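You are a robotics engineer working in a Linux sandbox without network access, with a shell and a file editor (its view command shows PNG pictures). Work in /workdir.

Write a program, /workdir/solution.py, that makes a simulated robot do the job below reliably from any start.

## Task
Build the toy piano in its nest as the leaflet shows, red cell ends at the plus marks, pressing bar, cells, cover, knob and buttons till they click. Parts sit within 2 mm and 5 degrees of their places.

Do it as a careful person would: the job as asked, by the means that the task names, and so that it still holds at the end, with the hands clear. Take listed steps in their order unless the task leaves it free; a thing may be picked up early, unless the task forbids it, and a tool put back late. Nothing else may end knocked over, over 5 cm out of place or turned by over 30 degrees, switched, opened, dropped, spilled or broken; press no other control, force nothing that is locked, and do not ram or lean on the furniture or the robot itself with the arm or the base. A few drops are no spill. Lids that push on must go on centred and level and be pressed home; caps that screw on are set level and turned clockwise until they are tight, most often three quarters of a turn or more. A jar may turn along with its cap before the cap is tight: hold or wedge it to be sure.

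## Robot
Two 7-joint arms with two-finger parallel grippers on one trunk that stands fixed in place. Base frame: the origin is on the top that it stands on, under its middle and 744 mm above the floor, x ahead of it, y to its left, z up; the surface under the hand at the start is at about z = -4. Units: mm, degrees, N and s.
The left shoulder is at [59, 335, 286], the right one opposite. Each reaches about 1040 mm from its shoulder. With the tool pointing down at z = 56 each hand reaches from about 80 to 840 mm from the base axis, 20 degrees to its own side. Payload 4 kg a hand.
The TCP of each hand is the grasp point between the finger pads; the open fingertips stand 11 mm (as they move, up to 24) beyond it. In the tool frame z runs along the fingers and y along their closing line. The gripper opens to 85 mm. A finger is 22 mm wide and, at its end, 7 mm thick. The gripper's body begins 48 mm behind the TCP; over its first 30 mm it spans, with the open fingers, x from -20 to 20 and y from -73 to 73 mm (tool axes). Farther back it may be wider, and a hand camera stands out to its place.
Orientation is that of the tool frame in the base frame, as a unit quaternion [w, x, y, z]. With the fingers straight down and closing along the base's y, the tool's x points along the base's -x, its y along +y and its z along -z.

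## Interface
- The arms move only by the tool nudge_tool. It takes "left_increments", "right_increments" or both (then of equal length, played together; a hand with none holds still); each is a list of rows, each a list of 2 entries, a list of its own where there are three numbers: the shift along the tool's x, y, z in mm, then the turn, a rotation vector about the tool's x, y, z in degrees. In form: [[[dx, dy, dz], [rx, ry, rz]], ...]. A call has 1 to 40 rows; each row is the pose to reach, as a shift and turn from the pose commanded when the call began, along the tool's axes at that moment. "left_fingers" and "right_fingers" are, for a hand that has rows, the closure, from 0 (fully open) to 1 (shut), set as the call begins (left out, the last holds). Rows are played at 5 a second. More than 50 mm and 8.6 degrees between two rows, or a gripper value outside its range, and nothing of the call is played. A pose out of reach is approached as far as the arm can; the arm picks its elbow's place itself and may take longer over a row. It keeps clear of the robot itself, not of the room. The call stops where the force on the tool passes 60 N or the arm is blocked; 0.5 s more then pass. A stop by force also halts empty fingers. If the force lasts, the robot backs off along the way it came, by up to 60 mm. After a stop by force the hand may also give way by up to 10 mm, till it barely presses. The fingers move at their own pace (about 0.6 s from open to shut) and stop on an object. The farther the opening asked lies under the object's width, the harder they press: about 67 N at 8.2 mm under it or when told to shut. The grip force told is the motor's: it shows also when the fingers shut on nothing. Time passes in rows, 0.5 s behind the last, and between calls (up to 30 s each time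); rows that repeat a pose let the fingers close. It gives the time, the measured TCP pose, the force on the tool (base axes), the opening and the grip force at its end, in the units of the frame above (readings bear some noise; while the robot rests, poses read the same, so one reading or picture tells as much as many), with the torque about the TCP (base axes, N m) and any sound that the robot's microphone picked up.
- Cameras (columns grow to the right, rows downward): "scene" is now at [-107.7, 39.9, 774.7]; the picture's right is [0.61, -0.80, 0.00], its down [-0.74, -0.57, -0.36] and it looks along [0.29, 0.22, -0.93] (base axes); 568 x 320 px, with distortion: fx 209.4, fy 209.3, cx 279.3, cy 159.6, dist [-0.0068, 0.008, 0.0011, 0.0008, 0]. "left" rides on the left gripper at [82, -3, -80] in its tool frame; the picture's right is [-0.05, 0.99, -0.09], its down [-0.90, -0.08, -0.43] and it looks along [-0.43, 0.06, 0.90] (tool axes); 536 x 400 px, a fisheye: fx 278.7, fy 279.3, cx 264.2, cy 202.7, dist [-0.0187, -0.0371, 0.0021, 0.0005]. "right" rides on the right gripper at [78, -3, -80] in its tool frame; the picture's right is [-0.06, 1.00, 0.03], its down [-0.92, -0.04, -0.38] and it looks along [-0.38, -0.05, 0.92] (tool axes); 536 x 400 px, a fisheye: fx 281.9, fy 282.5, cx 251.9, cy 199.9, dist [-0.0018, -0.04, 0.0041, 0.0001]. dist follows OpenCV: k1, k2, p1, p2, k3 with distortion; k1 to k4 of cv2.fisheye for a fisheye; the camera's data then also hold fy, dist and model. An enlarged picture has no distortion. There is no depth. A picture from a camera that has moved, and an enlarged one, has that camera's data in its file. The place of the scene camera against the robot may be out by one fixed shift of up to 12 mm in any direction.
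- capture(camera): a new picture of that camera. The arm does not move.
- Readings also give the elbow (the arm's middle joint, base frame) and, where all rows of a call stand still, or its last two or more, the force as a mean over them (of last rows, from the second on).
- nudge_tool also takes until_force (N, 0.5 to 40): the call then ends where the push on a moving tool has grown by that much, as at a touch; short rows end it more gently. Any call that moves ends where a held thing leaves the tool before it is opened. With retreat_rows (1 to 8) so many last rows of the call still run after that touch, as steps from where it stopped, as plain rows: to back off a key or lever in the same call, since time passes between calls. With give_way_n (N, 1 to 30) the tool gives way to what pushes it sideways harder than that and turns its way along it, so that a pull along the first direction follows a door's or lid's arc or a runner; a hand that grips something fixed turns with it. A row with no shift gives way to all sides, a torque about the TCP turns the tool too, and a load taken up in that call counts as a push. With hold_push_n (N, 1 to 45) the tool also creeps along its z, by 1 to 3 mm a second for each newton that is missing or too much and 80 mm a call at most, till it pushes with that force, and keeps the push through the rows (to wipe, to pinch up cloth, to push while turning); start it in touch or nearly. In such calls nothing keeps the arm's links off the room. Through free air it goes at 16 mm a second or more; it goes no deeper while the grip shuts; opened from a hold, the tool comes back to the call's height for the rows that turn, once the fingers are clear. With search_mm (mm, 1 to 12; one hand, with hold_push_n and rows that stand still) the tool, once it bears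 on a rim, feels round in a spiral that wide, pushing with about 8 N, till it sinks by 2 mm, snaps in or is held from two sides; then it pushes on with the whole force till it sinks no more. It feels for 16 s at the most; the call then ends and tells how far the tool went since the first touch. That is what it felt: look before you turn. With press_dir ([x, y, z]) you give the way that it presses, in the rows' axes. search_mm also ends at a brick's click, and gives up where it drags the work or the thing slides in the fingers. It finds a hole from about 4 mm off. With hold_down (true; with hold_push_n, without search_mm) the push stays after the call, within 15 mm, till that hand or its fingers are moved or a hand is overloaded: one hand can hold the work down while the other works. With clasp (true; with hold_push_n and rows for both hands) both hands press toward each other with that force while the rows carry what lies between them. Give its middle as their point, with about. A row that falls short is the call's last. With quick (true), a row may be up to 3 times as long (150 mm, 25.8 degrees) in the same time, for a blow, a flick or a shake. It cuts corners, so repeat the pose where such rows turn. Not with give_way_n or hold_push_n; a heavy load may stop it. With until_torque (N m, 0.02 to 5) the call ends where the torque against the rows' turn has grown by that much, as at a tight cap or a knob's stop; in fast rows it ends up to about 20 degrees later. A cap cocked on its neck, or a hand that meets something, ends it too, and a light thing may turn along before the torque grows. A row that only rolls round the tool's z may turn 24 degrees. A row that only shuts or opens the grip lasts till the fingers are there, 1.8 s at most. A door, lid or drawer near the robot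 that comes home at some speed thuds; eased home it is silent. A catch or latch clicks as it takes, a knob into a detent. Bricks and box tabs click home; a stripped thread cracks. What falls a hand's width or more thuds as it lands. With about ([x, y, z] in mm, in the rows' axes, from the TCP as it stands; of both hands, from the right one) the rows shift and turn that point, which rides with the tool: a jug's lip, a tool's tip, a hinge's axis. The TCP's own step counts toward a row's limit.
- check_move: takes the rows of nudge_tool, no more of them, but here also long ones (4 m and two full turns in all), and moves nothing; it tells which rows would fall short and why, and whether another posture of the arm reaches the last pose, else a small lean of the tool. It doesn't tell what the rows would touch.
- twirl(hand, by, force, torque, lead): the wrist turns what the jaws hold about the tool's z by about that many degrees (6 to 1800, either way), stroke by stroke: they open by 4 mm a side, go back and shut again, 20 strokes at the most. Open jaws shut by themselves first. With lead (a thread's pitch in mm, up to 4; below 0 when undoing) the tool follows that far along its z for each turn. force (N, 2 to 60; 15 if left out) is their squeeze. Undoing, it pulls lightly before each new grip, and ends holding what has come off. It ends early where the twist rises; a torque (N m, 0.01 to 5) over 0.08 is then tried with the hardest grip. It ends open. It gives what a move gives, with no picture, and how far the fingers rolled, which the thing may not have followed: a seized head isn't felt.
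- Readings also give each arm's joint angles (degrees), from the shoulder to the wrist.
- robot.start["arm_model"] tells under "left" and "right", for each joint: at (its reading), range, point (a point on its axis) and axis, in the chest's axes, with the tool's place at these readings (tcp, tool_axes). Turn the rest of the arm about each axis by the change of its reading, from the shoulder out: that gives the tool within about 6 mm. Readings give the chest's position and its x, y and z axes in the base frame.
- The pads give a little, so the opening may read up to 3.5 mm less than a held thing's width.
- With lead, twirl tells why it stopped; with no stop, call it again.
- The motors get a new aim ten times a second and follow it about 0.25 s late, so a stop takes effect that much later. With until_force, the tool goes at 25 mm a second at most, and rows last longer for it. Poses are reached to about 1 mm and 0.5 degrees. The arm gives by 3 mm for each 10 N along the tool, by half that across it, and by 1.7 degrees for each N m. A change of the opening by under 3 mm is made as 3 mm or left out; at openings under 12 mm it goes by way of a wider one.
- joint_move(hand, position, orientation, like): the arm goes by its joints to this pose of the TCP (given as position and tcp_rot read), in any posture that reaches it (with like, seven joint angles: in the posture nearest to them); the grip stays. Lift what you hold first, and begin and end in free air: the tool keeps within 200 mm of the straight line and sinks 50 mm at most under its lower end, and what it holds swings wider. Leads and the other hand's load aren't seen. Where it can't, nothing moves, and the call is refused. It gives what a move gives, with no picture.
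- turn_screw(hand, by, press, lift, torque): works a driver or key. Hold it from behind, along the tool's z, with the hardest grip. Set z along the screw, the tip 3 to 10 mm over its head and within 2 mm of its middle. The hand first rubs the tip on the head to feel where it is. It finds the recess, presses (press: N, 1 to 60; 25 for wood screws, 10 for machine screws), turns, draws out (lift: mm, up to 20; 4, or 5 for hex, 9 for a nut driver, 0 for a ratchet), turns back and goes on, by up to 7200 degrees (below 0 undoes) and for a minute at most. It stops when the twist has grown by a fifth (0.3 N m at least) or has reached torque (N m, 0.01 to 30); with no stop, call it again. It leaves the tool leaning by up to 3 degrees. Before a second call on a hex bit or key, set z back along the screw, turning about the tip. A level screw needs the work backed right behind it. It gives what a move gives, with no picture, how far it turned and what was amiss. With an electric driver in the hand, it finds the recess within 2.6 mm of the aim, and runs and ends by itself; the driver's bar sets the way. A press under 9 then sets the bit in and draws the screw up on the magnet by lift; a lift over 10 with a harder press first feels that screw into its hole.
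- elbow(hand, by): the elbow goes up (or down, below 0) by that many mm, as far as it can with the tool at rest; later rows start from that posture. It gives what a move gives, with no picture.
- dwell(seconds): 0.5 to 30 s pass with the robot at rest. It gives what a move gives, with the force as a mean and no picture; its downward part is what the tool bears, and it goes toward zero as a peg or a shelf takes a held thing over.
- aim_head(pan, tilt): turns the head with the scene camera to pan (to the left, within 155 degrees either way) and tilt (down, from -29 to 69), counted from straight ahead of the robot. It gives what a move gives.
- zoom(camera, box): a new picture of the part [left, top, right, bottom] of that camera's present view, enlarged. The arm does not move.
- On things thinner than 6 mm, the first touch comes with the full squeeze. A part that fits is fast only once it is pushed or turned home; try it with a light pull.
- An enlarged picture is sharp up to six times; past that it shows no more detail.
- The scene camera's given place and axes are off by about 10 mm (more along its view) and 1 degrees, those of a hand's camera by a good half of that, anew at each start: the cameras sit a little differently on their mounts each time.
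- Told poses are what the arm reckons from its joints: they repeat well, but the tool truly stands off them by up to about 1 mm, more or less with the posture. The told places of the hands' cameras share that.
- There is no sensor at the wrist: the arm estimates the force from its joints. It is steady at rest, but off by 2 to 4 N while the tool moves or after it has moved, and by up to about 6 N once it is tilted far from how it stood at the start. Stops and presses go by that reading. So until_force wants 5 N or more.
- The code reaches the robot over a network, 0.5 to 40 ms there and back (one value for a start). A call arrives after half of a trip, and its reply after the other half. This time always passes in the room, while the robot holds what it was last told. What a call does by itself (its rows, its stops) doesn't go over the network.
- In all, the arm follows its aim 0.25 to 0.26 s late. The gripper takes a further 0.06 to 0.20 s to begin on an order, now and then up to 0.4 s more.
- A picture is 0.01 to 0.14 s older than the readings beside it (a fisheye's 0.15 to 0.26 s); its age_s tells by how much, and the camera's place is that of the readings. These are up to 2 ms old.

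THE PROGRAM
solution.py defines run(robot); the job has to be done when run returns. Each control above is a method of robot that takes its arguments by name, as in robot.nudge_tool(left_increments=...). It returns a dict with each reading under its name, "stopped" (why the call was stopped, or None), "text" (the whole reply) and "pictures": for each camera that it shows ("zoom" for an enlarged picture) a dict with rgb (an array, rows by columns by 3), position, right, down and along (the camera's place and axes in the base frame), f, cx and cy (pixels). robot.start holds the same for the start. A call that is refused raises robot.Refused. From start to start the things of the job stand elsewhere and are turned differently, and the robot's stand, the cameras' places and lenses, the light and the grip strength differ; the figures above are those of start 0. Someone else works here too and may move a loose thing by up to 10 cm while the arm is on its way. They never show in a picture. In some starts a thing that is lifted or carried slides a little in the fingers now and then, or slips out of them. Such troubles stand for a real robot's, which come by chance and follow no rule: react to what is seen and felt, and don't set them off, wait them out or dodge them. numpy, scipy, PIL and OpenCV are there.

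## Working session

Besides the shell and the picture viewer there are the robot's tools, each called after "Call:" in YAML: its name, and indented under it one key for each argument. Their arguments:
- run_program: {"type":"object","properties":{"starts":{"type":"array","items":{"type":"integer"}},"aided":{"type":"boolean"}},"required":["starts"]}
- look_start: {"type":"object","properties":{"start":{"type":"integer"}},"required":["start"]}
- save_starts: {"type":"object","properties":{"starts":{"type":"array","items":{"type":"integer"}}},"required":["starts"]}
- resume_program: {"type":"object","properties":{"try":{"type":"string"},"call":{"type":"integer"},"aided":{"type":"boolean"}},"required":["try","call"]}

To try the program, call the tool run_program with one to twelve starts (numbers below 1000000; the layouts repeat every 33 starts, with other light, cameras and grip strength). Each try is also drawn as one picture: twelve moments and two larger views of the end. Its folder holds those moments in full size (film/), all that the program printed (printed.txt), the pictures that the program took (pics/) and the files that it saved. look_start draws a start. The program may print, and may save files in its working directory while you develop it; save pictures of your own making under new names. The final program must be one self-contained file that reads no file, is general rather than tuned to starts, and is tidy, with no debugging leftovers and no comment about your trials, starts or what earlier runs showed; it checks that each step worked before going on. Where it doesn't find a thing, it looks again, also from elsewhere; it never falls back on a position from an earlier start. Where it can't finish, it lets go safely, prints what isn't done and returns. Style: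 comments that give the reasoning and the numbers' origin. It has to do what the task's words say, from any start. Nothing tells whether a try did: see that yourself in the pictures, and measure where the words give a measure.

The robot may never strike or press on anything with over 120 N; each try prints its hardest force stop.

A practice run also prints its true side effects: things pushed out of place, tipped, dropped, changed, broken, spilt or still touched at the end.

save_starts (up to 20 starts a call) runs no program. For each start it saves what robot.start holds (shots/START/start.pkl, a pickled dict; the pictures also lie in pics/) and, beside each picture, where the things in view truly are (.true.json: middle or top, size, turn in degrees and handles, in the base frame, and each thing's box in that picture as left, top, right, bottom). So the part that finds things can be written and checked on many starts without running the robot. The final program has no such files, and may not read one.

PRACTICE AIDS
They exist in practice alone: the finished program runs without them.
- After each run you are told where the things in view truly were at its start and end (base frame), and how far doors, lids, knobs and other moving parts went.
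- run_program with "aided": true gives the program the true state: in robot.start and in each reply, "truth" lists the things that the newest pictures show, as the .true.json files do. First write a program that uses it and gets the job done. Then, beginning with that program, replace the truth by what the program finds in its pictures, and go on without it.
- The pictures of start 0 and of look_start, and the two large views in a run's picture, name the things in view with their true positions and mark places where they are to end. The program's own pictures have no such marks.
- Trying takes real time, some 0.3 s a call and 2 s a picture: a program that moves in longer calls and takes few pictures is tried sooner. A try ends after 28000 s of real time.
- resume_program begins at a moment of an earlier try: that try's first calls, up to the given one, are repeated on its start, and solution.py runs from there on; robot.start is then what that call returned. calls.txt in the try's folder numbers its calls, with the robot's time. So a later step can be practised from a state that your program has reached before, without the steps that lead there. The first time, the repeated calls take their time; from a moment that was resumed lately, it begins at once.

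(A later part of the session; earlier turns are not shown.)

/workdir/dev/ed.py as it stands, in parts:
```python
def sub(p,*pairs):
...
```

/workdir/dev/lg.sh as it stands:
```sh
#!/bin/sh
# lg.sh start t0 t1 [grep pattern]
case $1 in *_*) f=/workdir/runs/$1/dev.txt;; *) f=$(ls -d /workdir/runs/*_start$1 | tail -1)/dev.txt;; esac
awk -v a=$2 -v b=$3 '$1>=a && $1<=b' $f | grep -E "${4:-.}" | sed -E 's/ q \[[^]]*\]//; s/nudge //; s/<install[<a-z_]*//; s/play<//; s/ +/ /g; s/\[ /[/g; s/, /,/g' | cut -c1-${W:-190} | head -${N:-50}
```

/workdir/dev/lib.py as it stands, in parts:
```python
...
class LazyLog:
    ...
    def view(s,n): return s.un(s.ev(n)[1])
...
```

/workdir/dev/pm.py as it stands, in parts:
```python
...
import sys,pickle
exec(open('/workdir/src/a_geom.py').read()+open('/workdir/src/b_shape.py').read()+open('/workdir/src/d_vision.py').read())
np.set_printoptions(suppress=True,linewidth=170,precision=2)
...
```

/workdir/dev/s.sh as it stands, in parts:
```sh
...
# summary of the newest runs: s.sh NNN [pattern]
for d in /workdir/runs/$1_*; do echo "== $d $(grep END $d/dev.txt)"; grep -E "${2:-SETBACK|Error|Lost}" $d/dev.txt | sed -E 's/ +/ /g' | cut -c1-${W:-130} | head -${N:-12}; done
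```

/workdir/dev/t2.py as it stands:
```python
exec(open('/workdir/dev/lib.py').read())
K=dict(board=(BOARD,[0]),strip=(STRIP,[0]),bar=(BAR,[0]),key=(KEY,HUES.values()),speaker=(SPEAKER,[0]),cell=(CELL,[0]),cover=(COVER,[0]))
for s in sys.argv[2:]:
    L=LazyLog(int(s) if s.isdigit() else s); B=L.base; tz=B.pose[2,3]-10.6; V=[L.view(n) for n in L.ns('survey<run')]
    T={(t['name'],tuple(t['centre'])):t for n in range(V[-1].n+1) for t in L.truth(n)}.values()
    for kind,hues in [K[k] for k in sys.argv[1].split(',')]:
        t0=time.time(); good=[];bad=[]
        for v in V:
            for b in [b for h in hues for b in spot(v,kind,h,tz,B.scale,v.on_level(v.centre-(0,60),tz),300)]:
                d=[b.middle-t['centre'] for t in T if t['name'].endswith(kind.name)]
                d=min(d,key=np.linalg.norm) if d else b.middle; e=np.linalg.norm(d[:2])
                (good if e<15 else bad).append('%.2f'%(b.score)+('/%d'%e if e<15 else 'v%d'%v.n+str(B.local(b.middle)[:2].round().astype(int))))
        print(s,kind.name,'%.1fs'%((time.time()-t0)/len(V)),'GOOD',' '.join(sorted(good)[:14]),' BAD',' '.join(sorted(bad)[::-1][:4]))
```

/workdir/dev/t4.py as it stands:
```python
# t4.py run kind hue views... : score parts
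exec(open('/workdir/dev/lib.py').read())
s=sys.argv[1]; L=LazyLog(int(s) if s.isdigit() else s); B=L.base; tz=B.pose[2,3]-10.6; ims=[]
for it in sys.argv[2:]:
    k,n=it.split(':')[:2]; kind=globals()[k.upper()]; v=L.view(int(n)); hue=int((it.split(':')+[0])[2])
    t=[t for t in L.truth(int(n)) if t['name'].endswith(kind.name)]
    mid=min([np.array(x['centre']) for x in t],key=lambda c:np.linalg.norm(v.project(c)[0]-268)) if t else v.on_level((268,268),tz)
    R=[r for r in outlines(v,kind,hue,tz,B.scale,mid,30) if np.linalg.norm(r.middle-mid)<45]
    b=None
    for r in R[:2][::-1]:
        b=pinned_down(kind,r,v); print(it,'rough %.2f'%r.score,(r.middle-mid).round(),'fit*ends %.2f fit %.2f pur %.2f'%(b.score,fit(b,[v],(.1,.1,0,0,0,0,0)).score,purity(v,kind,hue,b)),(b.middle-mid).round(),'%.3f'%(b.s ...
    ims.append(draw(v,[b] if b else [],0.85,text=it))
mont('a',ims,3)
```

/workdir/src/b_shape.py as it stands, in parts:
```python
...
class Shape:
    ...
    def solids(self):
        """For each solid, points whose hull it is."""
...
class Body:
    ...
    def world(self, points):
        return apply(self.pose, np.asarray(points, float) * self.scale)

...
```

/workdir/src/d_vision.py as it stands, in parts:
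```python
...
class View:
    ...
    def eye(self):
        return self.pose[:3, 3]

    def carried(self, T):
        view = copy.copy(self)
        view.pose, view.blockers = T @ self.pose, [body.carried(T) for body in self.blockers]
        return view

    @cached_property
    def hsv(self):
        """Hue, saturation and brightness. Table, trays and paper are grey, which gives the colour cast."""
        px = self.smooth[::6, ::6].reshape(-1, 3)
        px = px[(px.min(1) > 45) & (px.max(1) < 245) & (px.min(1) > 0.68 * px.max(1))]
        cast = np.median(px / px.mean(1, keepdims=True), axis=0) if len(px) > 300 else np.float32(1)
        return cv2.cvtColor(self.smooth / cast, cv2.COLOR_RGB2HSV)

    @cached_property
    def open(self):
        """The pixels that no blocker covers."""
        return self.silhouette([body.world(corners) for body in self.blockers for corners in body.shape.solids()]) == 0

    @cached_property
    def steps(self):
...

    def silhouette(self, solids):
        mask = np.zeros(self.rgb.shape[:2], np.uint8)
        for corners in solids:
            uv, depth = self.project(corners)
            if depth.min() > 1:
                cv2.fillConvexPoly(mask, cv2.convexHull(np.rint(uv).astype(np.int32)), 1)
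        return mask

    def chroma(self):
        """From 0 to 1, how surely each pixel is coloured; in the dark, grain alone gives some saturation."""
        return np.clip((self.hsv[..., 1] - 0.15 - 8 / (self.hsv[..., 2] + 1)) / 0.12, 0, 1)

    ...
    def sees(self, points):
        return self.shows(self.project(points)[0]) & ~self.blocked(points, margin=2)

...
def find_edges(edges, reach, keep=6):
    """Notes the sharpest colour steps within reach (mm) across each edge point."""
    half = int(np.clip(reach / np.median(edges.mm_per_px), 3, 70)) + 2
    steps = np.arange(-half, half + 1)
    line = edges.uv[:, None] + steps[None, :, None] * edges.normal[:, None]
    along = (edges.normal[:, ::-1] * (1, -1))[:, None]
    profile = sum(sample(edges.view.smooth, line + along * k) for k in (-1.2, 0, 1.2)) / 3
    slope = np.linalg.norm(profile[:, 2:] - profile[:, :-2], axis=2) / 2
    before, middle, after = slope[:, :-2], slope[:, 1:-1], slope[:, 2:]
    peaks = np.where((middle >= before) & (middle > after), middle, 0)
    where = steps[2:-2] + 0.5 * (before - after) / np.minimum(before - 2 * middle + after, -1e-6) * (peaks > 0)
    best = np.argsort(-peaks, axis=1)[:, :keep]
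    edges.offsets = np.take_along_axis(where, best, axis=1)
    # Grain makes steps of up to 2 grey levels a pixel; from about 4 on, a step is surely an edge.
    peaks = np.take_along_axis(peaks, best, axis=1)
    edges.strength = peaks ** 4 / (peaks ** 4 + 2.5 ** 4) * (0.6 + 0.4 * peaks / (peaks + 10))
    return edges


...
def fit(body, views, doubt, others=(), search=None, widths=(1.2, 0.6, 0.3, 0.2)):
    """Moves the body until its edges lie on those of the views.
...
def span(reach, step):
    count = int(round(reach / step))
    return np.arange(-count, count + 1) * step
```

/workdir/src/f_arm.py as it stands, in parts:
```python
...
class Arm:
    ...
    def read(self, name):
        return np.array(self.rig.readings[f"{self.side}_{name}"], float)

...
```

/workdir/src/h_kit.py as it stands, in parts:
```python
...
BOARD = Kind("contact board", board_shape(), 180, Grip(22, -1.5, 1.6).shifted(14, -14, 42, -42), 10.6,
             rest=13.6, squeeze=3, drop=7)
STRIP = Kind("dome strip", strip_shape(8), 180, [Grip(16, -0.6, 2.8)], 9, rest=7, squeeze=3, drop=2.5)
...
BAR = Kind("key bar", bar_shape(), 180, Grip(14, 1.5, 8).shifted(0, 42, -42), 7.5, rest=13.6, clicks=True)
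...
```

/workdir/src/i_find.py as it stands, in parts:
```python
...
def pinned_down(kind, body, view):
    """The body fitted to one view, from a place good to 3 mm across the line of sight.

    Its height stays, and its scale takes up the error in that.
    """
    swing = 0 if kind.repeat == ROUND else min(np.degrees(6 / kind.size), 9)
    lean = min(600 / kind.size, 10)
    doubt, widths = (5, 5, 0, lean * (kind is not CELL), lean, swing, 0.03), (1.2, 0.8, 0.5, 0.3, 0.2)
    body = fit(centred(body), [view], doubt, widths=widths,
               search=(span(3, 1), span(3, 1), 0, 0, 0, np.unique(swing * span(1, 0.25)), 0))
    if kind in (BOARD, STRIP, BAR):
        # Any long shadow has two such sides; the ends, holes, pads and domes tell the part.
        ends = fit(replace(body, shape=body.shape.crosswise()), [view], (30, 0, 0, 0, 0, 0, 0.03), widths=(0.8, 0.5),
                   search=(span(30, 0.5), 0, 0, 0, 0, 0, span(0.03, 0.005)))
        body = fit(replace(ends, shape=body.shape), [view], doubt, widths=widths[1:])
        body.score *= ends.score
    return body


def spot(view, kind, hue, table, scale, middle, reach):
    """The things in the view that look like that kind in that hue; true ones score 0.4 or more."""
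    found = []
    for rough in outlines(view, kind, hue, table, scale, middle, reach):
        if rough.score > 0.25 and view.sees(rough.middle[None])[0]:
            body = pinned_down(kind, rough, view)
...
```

```bash
cd /workdir && for s in 22 2 5 4; do grep -E "grip<take" runs/012_start$s/dev.txt | sed -E 's/.* o ([0-9.]+ [0-9.]+).*/\1/' | tr '\n' ';'; echo; done; dev/lg.sh 012_start19 660 684 "fit#"; dev/lg.sh 012_start19 884 890 "fit#"; dev/lg.sh 012_start22 440 640 "TRY|SETB|spot.*bar|PLAN"
```

```text
22.1 17.0;16.0 17.9;8.0 68.5;8.0 68.6;8.0 68.7;8.0 68.5;8.0 68.8;8.0 68.6;8.0 68.9;8.0 69.0;4.8 0.0;
21.6 18.2;
20.7 17.2;15.3 16.3;
19.0 0.0;22.4 26.3;16.3 29.5;
 663.6 fit#285 best_fit<best_fit<measure [140,141] sc 0.97 n 344 d [0.55 -0.28 0.36] [-0.01 -1.1 -0.59] s 0.950
 663.6 fit#286 measure<insert [140,141] sc 0.84 n 1254 d [0.3 -0.2 0.82] [0.06 0.05 -0.07] s 0.950
 666.2 fit#289 best_fit<best_fit<measure [142,143] sc 0.97 n 344 d [-0.27 0.08 -0.12] [0.02 0.11 -0.02] s 0.950
 666.2 fit#290 measure<insert [142,143] sc 0.88 n 1213 d [0.17 -0.13 0.33] [0.06 0.04 -0.14] s 0.950
 682.1 fit#292 insert [144] sc 0.93 n 268 d [0.43 -0. 0.46] [0.02 0.01 -0.04] s 0.950
 682.1 fit#293 insert [144] sc 0.98 n 228 d [-0.52 0.19 2.63] [-0. -0.79 -0.68] s 0.950
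 886.8 fit#380 insert [182] sc 0.80 n 149 d [0.47 0.92 0.57] [-0.06 0.05 0.01] s 0.950
 886.8 fit#381 insert [182] sc 0.96 n 215 d [0.3 0.05 1.4 ] [0.09 -1.24 -0. ] s 0.950
 456.0 TRY purple key [106.65 141.26 0.98] 0.97
 476.7 PLAN purple key right (0,-22) 90 0 0 None
 515.0 TRY pink key [398.35 448.89 0.98] 0.90
 526.3 PLAN pink key left (0,-22) 270 0 0 None
 600.6 TRY key bar [424.73 -73.13 10.21] 0.57
 611.7 spot 122 key bar None 0.23[428 -65]
 611.7 spot 123 key bar None 0.25[426 -75] 0.37[426 -123] 0.21[429 -28]
 611.7 SETBACK key bar it is not where it was seen
 611.7 TRY key bar [429.3 -46.1 10.4] 0.47
 615.6 spot 124 key bar None 0.22[428 -37] 0.22[428 -29] 0.22[427 -104]
 615.6 spot 125 key bar None 0.21[427 -79] 0.27[427 -120] 0.22[426 -171]
 615.6 SETBACK key bar it is not where it was seen
 615.6 TRY key bar [549.4 -66.14 9.75] 0.45
 624.6 spot 126 key bar None 0.23[433 -48] 0.25[551 -62]
 624.6 spot 127 key bar None 0.23[433 -33] 0.22[432 -33] 0.25[432 -93] 0.24[563 -72]
 624.6 SETBACK key bar it is not where it was seen
 628.8 spot 128 key bar None 0.35[429 -93] 0.41[429 -89] 0.23[430 -11] 0.33[429 -90] 0.27[431 1]
 628.8 TRY key bar [428.76 -89.47 9.44] 0.41
 637.6 spot 129 key bar None 0.33[427 -80] 0.26[426 -118] 0.41[429 -38] 0.21[429 -39]
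 637.6 spot 129 key bar None 0.32[427 -80] 0.21[429 -30] 0.37[429 -39] 0.34[427 -126]
 637.6 PLAN key bar left (-42,0) 0 10 32 None
```

```bash
cd /workdir && python dev/t4.py 012_start22 bar:126 bar:129 bar:122; python dev/t2.py bar,strip,board 012_start4 012_start7 012_start19 012_start22
```

```text
bar:126 rough 0.48 [ 2. 30.  1.] fit*ends 0.77 fit 0.86 pur 0.73 [1. 4. 2.] 1.027
bar:126 rough 0.54 [14. -2.  1.] fit*ends 0.33 fit 0.73 pur 0.69 [15. 10.  1.] 0.974
bar:129 rough 0.48 [-8. 14.  1.] fit*ends 0.43 fit 0.58 pur 0.45 [-6. 39.  1.] 0.998
bar:129 rough 0.52 [-14. -20.   1.] fit*ends 0.32 fit 0.56 pur 0.43 [-16. -19.   1.] 0.988
bar:122 rough 0.45 [-8. 14.  1.] fit*ends 0.42 fit 0.61 pur 0.51 [-5. 44. -0.] 0.962
bar:122 rough 0.50 [-14. -20.   1.] fit*ends 0.36 fit 0.61 pur 0.50 [-12.  -0.   0.] 0.940
012_start4 key bar 0.5s GOOD   BAD 0.32v11[ 12 158]
012_start4 dome strip 0.7s GOOD 0.42/2  BAD 
012_start4 contact board 0.1s GOOD 0.58/1  BAD 
012_start7 key bar 0.5s GOOD 0.69/0  BAD 0.48v10[-43  98] 0.41v10[-49  97] 0.36v13[-55  96] 0.34v10[ 5 98]
012_start7 dome strip 0.6s GOOD 0.56/2  BAD 
012_start7 contact board 0.1s GOOD 0.30/1 0.35/0 0.48/0  BAD 
012_start19 key bar 0.4s GOOD 0.43/13 0.74/4 0.98/0  BAD 0.41v17[ 25 172] 0.33v13[ -4 163] 0.33v10[ 14 166] 0.32v17[-19 170]
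012_start19 dome strip 0.5s GOOD 0.56/0 0.60/0 0.81/1  BAD 0.46v17[ 34 173] 0.36v13[ 35 170] 0.35v17[-21 170] 0.34v10[ 35 172]
012_start19 contact board 0.1s GOOD 0.60/0 0.68/1 0.73/0 0.76/1  BAD 
012_start22 key bar 0.5s GOOD 0.44/1  BAD 0.55v10[ 8 98] 0.53v10[ 5 97] 0.47v11[-19 101] 0.46v14[15 98]
012_start22 dome strip 0.6s GOOD 0.68/1  BAD 0.30v13[-27 170]
012_start22 contact board 0.1s GOOD 0.47/0 0.66/0 0.76/0  BAD 0.31v11[ 30 118]
```

View /workdir/v/a.png

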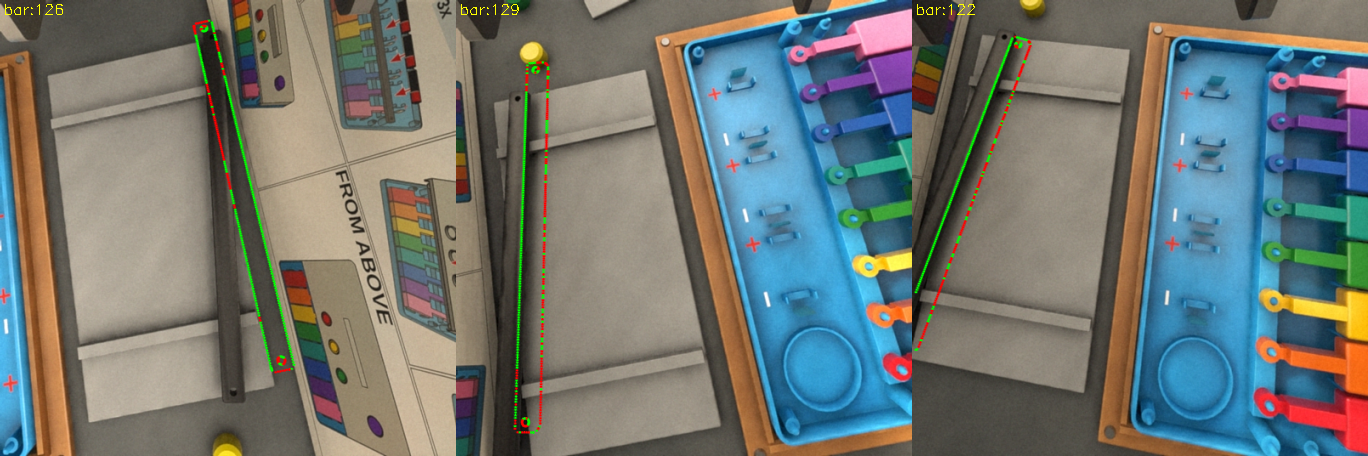

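```bash
cd /workdir && cat > /tmp/g.py <<'E'
exec(open('/workdir/dev/lib.py').read())
for r in ('012_start4','012_start7','012_start19','012_start22'):
    L=LazyLog(r); out=[]
    for side in ('left','right'):
        for who in ('survey','inspect','take','look_over<measure'):
            ns=L.ns(side+' '+who)[:3]
            if ns:
                g=[]
                for n in ns:
                    s=L.view(n).smooth; g.append(np.percentile(np.linalg.norm(s[::4,2:]-s[::4,:-2],axis=2)/2,35))
                out.append('%s %s %.2f'%(side[0],who[:6],np.mean(g)))
    print(r,'; '.join(out))
    hs=[]
    for n in L.ns('look_over<insert')[14:20:2]+L.ns('calibrate')[:1]:
        v=L.view(n); h=v.hsv[...,0][(v.chroma()>.9)&(v.hsv[...,0]>160)&(v.hsv[...,0]<250)]
        c=np.histogram(h,np.arange(160,251,5))[0]; print('  ',n,(c*100//max(1,c.sum())).tolist())
    del L
E
python /tmp/g.py
```

```text
012_start4 l survey 0.97; l inspec 1.45; l take 1.26; l look_o 1.07; r survey 0.74; r inspec 1.05
   0 [0, 0, 0, 0, 0, 1, 12, 57, 26, 2, 0, 0, 0, 0, 0, 0, 0, 0]
012_start7 l survey 0.49; l inspec 0.75; l take 0.66; l look_o 0.71; r survey 0.83
   98 [0, 0, 28, 1, 0, 0, 1, 19, 2, 1, 7, 34, 1, 0, 0, 0, 0, 0]
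   108 [0, 0, 0, 0, 0, 0, 1, 31, 4, 1, 11, 34, 9, 0, 0, 1, 1, 0]
   118 [0, 0, 0, 0, 0, 2, 8, 10, 60, 12, 1, 0, 0, 0, 0, 0, 0, 0]
   0 [0, 0, 0, 0, 0, 0, 20, 40, 36, 1, 0, 0, 0, 0, 0, 0, 0, 0]
012_start19 l survey 0.43; l inspec 0.42; l take 0.42; l look_o 0.49; r survey 0.71; r inspec 1.05; r take 0.91; r look_o 0.80
   99 [0, 0, 0, 0, 27, 1, 2, 7, 16, 1, 0, 3, 35, 2, 0, 0, 0, 0]
   109 [0, 0, 0, 0, 0, 0, 0, 4, 31, 1, 1, 2, 46, 6, 0, 0, 0, 2]
   119 [0, 0, 0, 0, 0, 0, 0, 13, 68, 11, 1, 0, 0, 0, 0, 0, 0, 1]
   0 [0, 0, 0, 0, 0, 0, 0, 7, 86, 5, 0, 0, 0, 0, 0, 0, 0, 0]
012_start22 l survey 1.23; l inspec 1.32; l take 1.18; l look_o 1.13; r survey 0.60; r inspec 0.50; r take 0.48; r look_o 0.58
   100 [0, 0, 25, 2, 1, 0, 0, 1, 13, 10, 4, 36, 2, 0, 0, 0, 0, 0]
   110 [0, 0, 0, 0, 0, 0, 0, 0, 22, 13, 4, 41, 8, 1, 1, 1, 1, 2]
   120 [0, 1, 1, 2, 3, 5, 10, 33, 31, 8, 1, 0, 0, 0, 0, 0, 0, 0]
   0 [0, 0, 0, 0, 0, 0, 3, 9, 28, 55, 2, 0, 0, 0, 0, 0, 0, 0]
```

```bash
cd /workdir && cp -r src /tmp/src_v1 && python - <<'E'
exec(open('dev/ed.py').read())
sub('d_vision.py','''    def silhouette(self, solids):''','''    @cached_property
    def grain(self):
        """The step, in grey levels a pixel, that grain alone seldom reaches. A third of any picture is plain."""
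        slopes = np.linalg.norm(self.smooth[::4, 2:] - self.smooth[::4, :-2], axis=2) / 2
        return max(2.2, 2.8 * np.percentile(slopes, 35))

    def silhouette(self, solids):''',
'''    # Grain makes steps of up to 2 grey levels a pixel; from about 4 on, a step is surely an edge.
''','','peaks ** 4 + 2.5 ** 4','peaks ** 4 + edges.view.grain ** 4')
sub('b_shape.py','''    def crosswise(self):.....    def solids(self):''','''    def only(self, chosen):
        part = copy.copy(self)
        part.rows = self.rows[chosen]
        return part

    def crosswise(self, least):
        """Only the edges that run across x: they alone tell where a long part begins and ends."""
        return self.only(np.abs(self.rows[:, 4]) > least)

''')
sub('i_find.py','''    if kind in (BOARD, STRIP, BAR):.....def spot(''','''    if kind in (BOARD, STRIP, BAR):
        # Any long shadow has two such sides; the ends, holes, pads and domes tell the part.
        ends = fit(replace(body, shape=kind.shape.crosswise(0.85)), [view], (30, 0, 0, 0, 0, 0, 0.03), widths=(0.8, 0.5),
                   search=(span(30, 0.5), 0, 0, 0, 0, 0, span(0.03, 0.005)))
        body = fit(replace(ends, shape=kind.shape), [view], doubt, widths=widths[1:])
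        marks = kind.shape.crosswise(0.05)
        for half in (marks.only(marks.rows[:, 0] < 0), marks.only(marks.rows[:, 0] > 0)):
            shown = np.mean(view.sees(body.world(half.rows[:, :3])))
            found = fit(replace(body, shape=half), [view], (0.5, 0.5, 0, 0, 0, 0, 0), widths=(0.5, 0.2)).score
            body.score *= shown * found + (1 - shown) * 0.55
    return body


''')
E
cat > dev/t5.py <<'E'
# refit logged fits, compare scores by caller
exec(open('/workdir/dev/lib.py').read())
import collections
for s in sys.argv[1:]:
    L=LazyLog(s); c=collections.defaultdict(list)
    for i,e in enumerate(L.raw):
        if e[0]!='fit' or len(c[e[3]])>=14: continue
        _,a,r,who=L[i]; r2=fit(a.pop('body'),a.pop('views'),**a); c[who].append((r.score,r2.score,np.linalg.norm(r.middle-r2.middle))); L.memo.clear()
    print(s,' | '.join('%s %.2f>%.2f d%.1f'%(k.replace('best_fit<','b')[:12],*np.min(v,0)[:2],np.max(v,0)[2]) for k,v in c.items()))
E
python dev/t5.py 012_start4 012_start22 012_start19; python dev/t2.py bar,strip,board 012_start4 012_start7 012_start19 012_start22; python dev/t4.py 012_start22 bar:126 bar:129
```

```text
012_start4 base_from_ha 0.83>0.83 d0.0 | calibrate<ru 0.95>0.00 d0.8 | read_leaflet 0.88>0.89 d0.0 | bbinspect 0.96>0.96 d0.0 | take<install 0.87>0.87 d0.0 | bbtake 0.88>0.87 d0.0 | bbmeasure 0.30>0.24 d0.3 | measure<inse 0.85>0.84 d0.0 | insert<insta 0.95>0.94 d0.0 | inspect<inst 0.90>0.89 d0.0
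012_start22 base_from_ha 0.84>0.84 d0.0 | calibrate<ru 0.95>0.00 d7.6 | read_leaflet 0.75>0.76 d3.4 | bbinspect 0.67>0.33 d6.3 | take<install 0.05>0.08 d0.8 | bbtake 0.50>0.47 d0.4 | bbmeasure 0.90>0.90 d0.1 | measure<inse 0.76>0.74 d0.0 | insert<insta 0.87>0.86 d0.0 | inspect<inst 0.88>0.87 d0.0
012_start19 base_from_ha 0.86>0.86 d0.0 | calibrate<ru 0.93>0.00 d1.0 | read_leaflet 0.98>0.98 d0.0 | bbinspect 0.90>0.90 d0.0 | take<install 0.19>0.22 d0.1 | bbtake 0.56>0.58 d0.0 | bbmeasure 0.92>0.92 d0.0 | measure<inse 0.72>0.73 d0.0 | insert<insta 0.77>0.77 d0.0 | inspect<inst 0.91>0.90 d0.0
012_start4 key bar 0.5s GOOD   BAD 
012_start4 dome strip 0.7s GOOD 0.27/2  BAD 
012_start4 contact board 0.1s GOOD 0.50/1  BAD 
012_start7 key bar 0.5s GOOD 0.35/0  BAD 0.20v13[32 96]
012_start7 dome strip 0.6s GOOD 0.57/2  BAD 
012_start7 contact board 0.1s GOOD 0.35/0 0.47/0  BAD 
012_start19 key bar 0.4s GOOD 0.46/0 0.54/0  BAD 
012_start19 dome strip 0.5s GOOD 0.47/0 0.54/0 0.61/1  BAD 0.29v17[ 34 173] 0.25v10[-20 171] 0.24v13[-20 169] 0.21v17[-21 170]
012_start19 contact board 0.1s GOOD 0.43/0 0.68/1 0.73/0 0.76/1  BAD 
012_start22 key bar 0.4s GOOD 0.42/1  BAD 0.47v10[ 8 97] 0.46v10[ 8 98] 0.26v12[-13  96] 0.25v12[-4 95]
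012_start22 dome strip 0.6s GOOD 0.46/1  BAD 
012_start22 contact board 0.1s GOOD 0.43/0 0.66/0 0.76/0  BAD 0.26v11[ 30 118]
bar:126 rough 0.48 [ 2. 30.  1.] fit*ends 0.81 fit 0.88 pur 0.72 [1. 2. 2.] 1.000
bar:126 rough 0.54 [14. -2.  1.] fit*ends 0.01 fit 0.68 pur 0.69 [15.  9.  1.] 0.979
bar:129 rough 0.48 [-8. 14.  1.] fit*ends 0.14 fit 0.45 pur 0.45 [-6. 38.  1.] 0.994
bar:129 rough 0.52 [-14. -20.   1.] fit*ends 0.07 fit 0.44 pur 0.42 [-16. -16.   1.] 1.021
```

```bash
cd /workdir && for s in 7 19 22; do grep -E "fit#[0-9]+ insert<" runs/012_start$s/dev.txt | awk 'NR%2==0' | sed -E 's/.* sc ([0-9.]+) n ([0-9]+) d \[(.*)\] \[(.*)\] s.*/\1 \2 \3 \4/' | awk '{printf "%.2f/%d(%.1f %.1f %.1f|%.1f) ",$1,$2,$3,$4,$5,sqrt($6^2+$7^2+$8^2)}'; echo; done
```

```text
1.00/418(0.4 -0.1 0.3|0.2) 0.92/655(0.0 0.3 -0.1|0.4) 0.97/415(0.0 0.9 1.3|0.6) 0.98/418(-0.1 0.9 1.6|0.6) 0.97/444(0.1 0.8 1.2|0.8) 0.98/446(0.1 0.9 1.7|0.8) 0.95/410(-0.3 0.8 1.6|0.7) 0.97/417(-0.1 0.7 1.2|0.7) 0.97/444(0.6 0.6 1.0|0.8) 0.96/447(0.2 0.6 1.9|0.7) 0.99/404(-0.2 -0.1 0.5|0.4) 0.97/177(-0.0 -0.4 0.4|0.8) 0.97/187(-0.4 0.2 -0.8|0.9) 0.94/182(0.3 -0.0 0.6|1.0) 0.97/186(-0.5 0.1 -0.5|0.6) 0.93/1496(-0.0 0.3 -0.3|0.1) 0.99/248(0.0 0.3 -0.0|0.3) 1.00/177(0.1 0.2 0.5|0.1) 0.96/215(0.9 0.8 1.2|0.8) 0.96/214(1.0 0.8 1.0|0.8) 
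1.00/422(-0.5 -0.2 0.2|0.2) 0.94/655(-0.1 0.5 -0.2|0.1) 0.97/301(0.1 0.1 0.7|0.4) 0.97/409(0.3 0.6 1.3|0.8) 0.98/410(0.3 0.7 1.2|0.5) 0.97/412(0.0 1.1 1.8|0.7) 0.96/412(0.1 0.9 1.8|0.8) 0.97/409(0.5 0.6 1.3|0.8) 0.97/408(0.3 0.5 1.8|0.7) 0.98/408(0.1 0.5 1.6|0.7) 1.00/404(-0.4 -0.1 0.7|0.5) 0.90/194(0.1 0.0 0.4|0.9) 0.98/228(-0.5 0.2 2.6|1.0) 0.96/195(-0.6 0.3 -1.2|0.9) 0.96/186(-0.4 0.2 -0.8|1.1) 0.96/1471(-0.0 -0.1 -0.1|0.2) 0.99/248(-0.1 0.2 -0.0|0.6) 0.96/215(0.3 0.1 1.4|1.2) 0.95/215(0.2 0.5 1.6|0.6) 0.98/215(-0.8 0.6 1.2|1.0) 
1.00/425(0.2 0.6 0.1|0.3) 0.89/658(0.4 0.5 -0.2|1.2) 0.97/336(0.1 -0.0 0.6|1.1) 0.97/450(0.0 1.1 1.8|0.9) 0.97/443(-0.2 0.4 1.7|0.7) 0.92/278(0.4 0.1 -0.3|0.8) 0.96/407(-0.5 1.0 1.6|0.8) 0.96/443(0.3 0.5 0.7|0.9) 0.97/389(-0.0 0.4 1.1|1.0) 0.97/289(0.3 0.1 0.5|0.4) 
```

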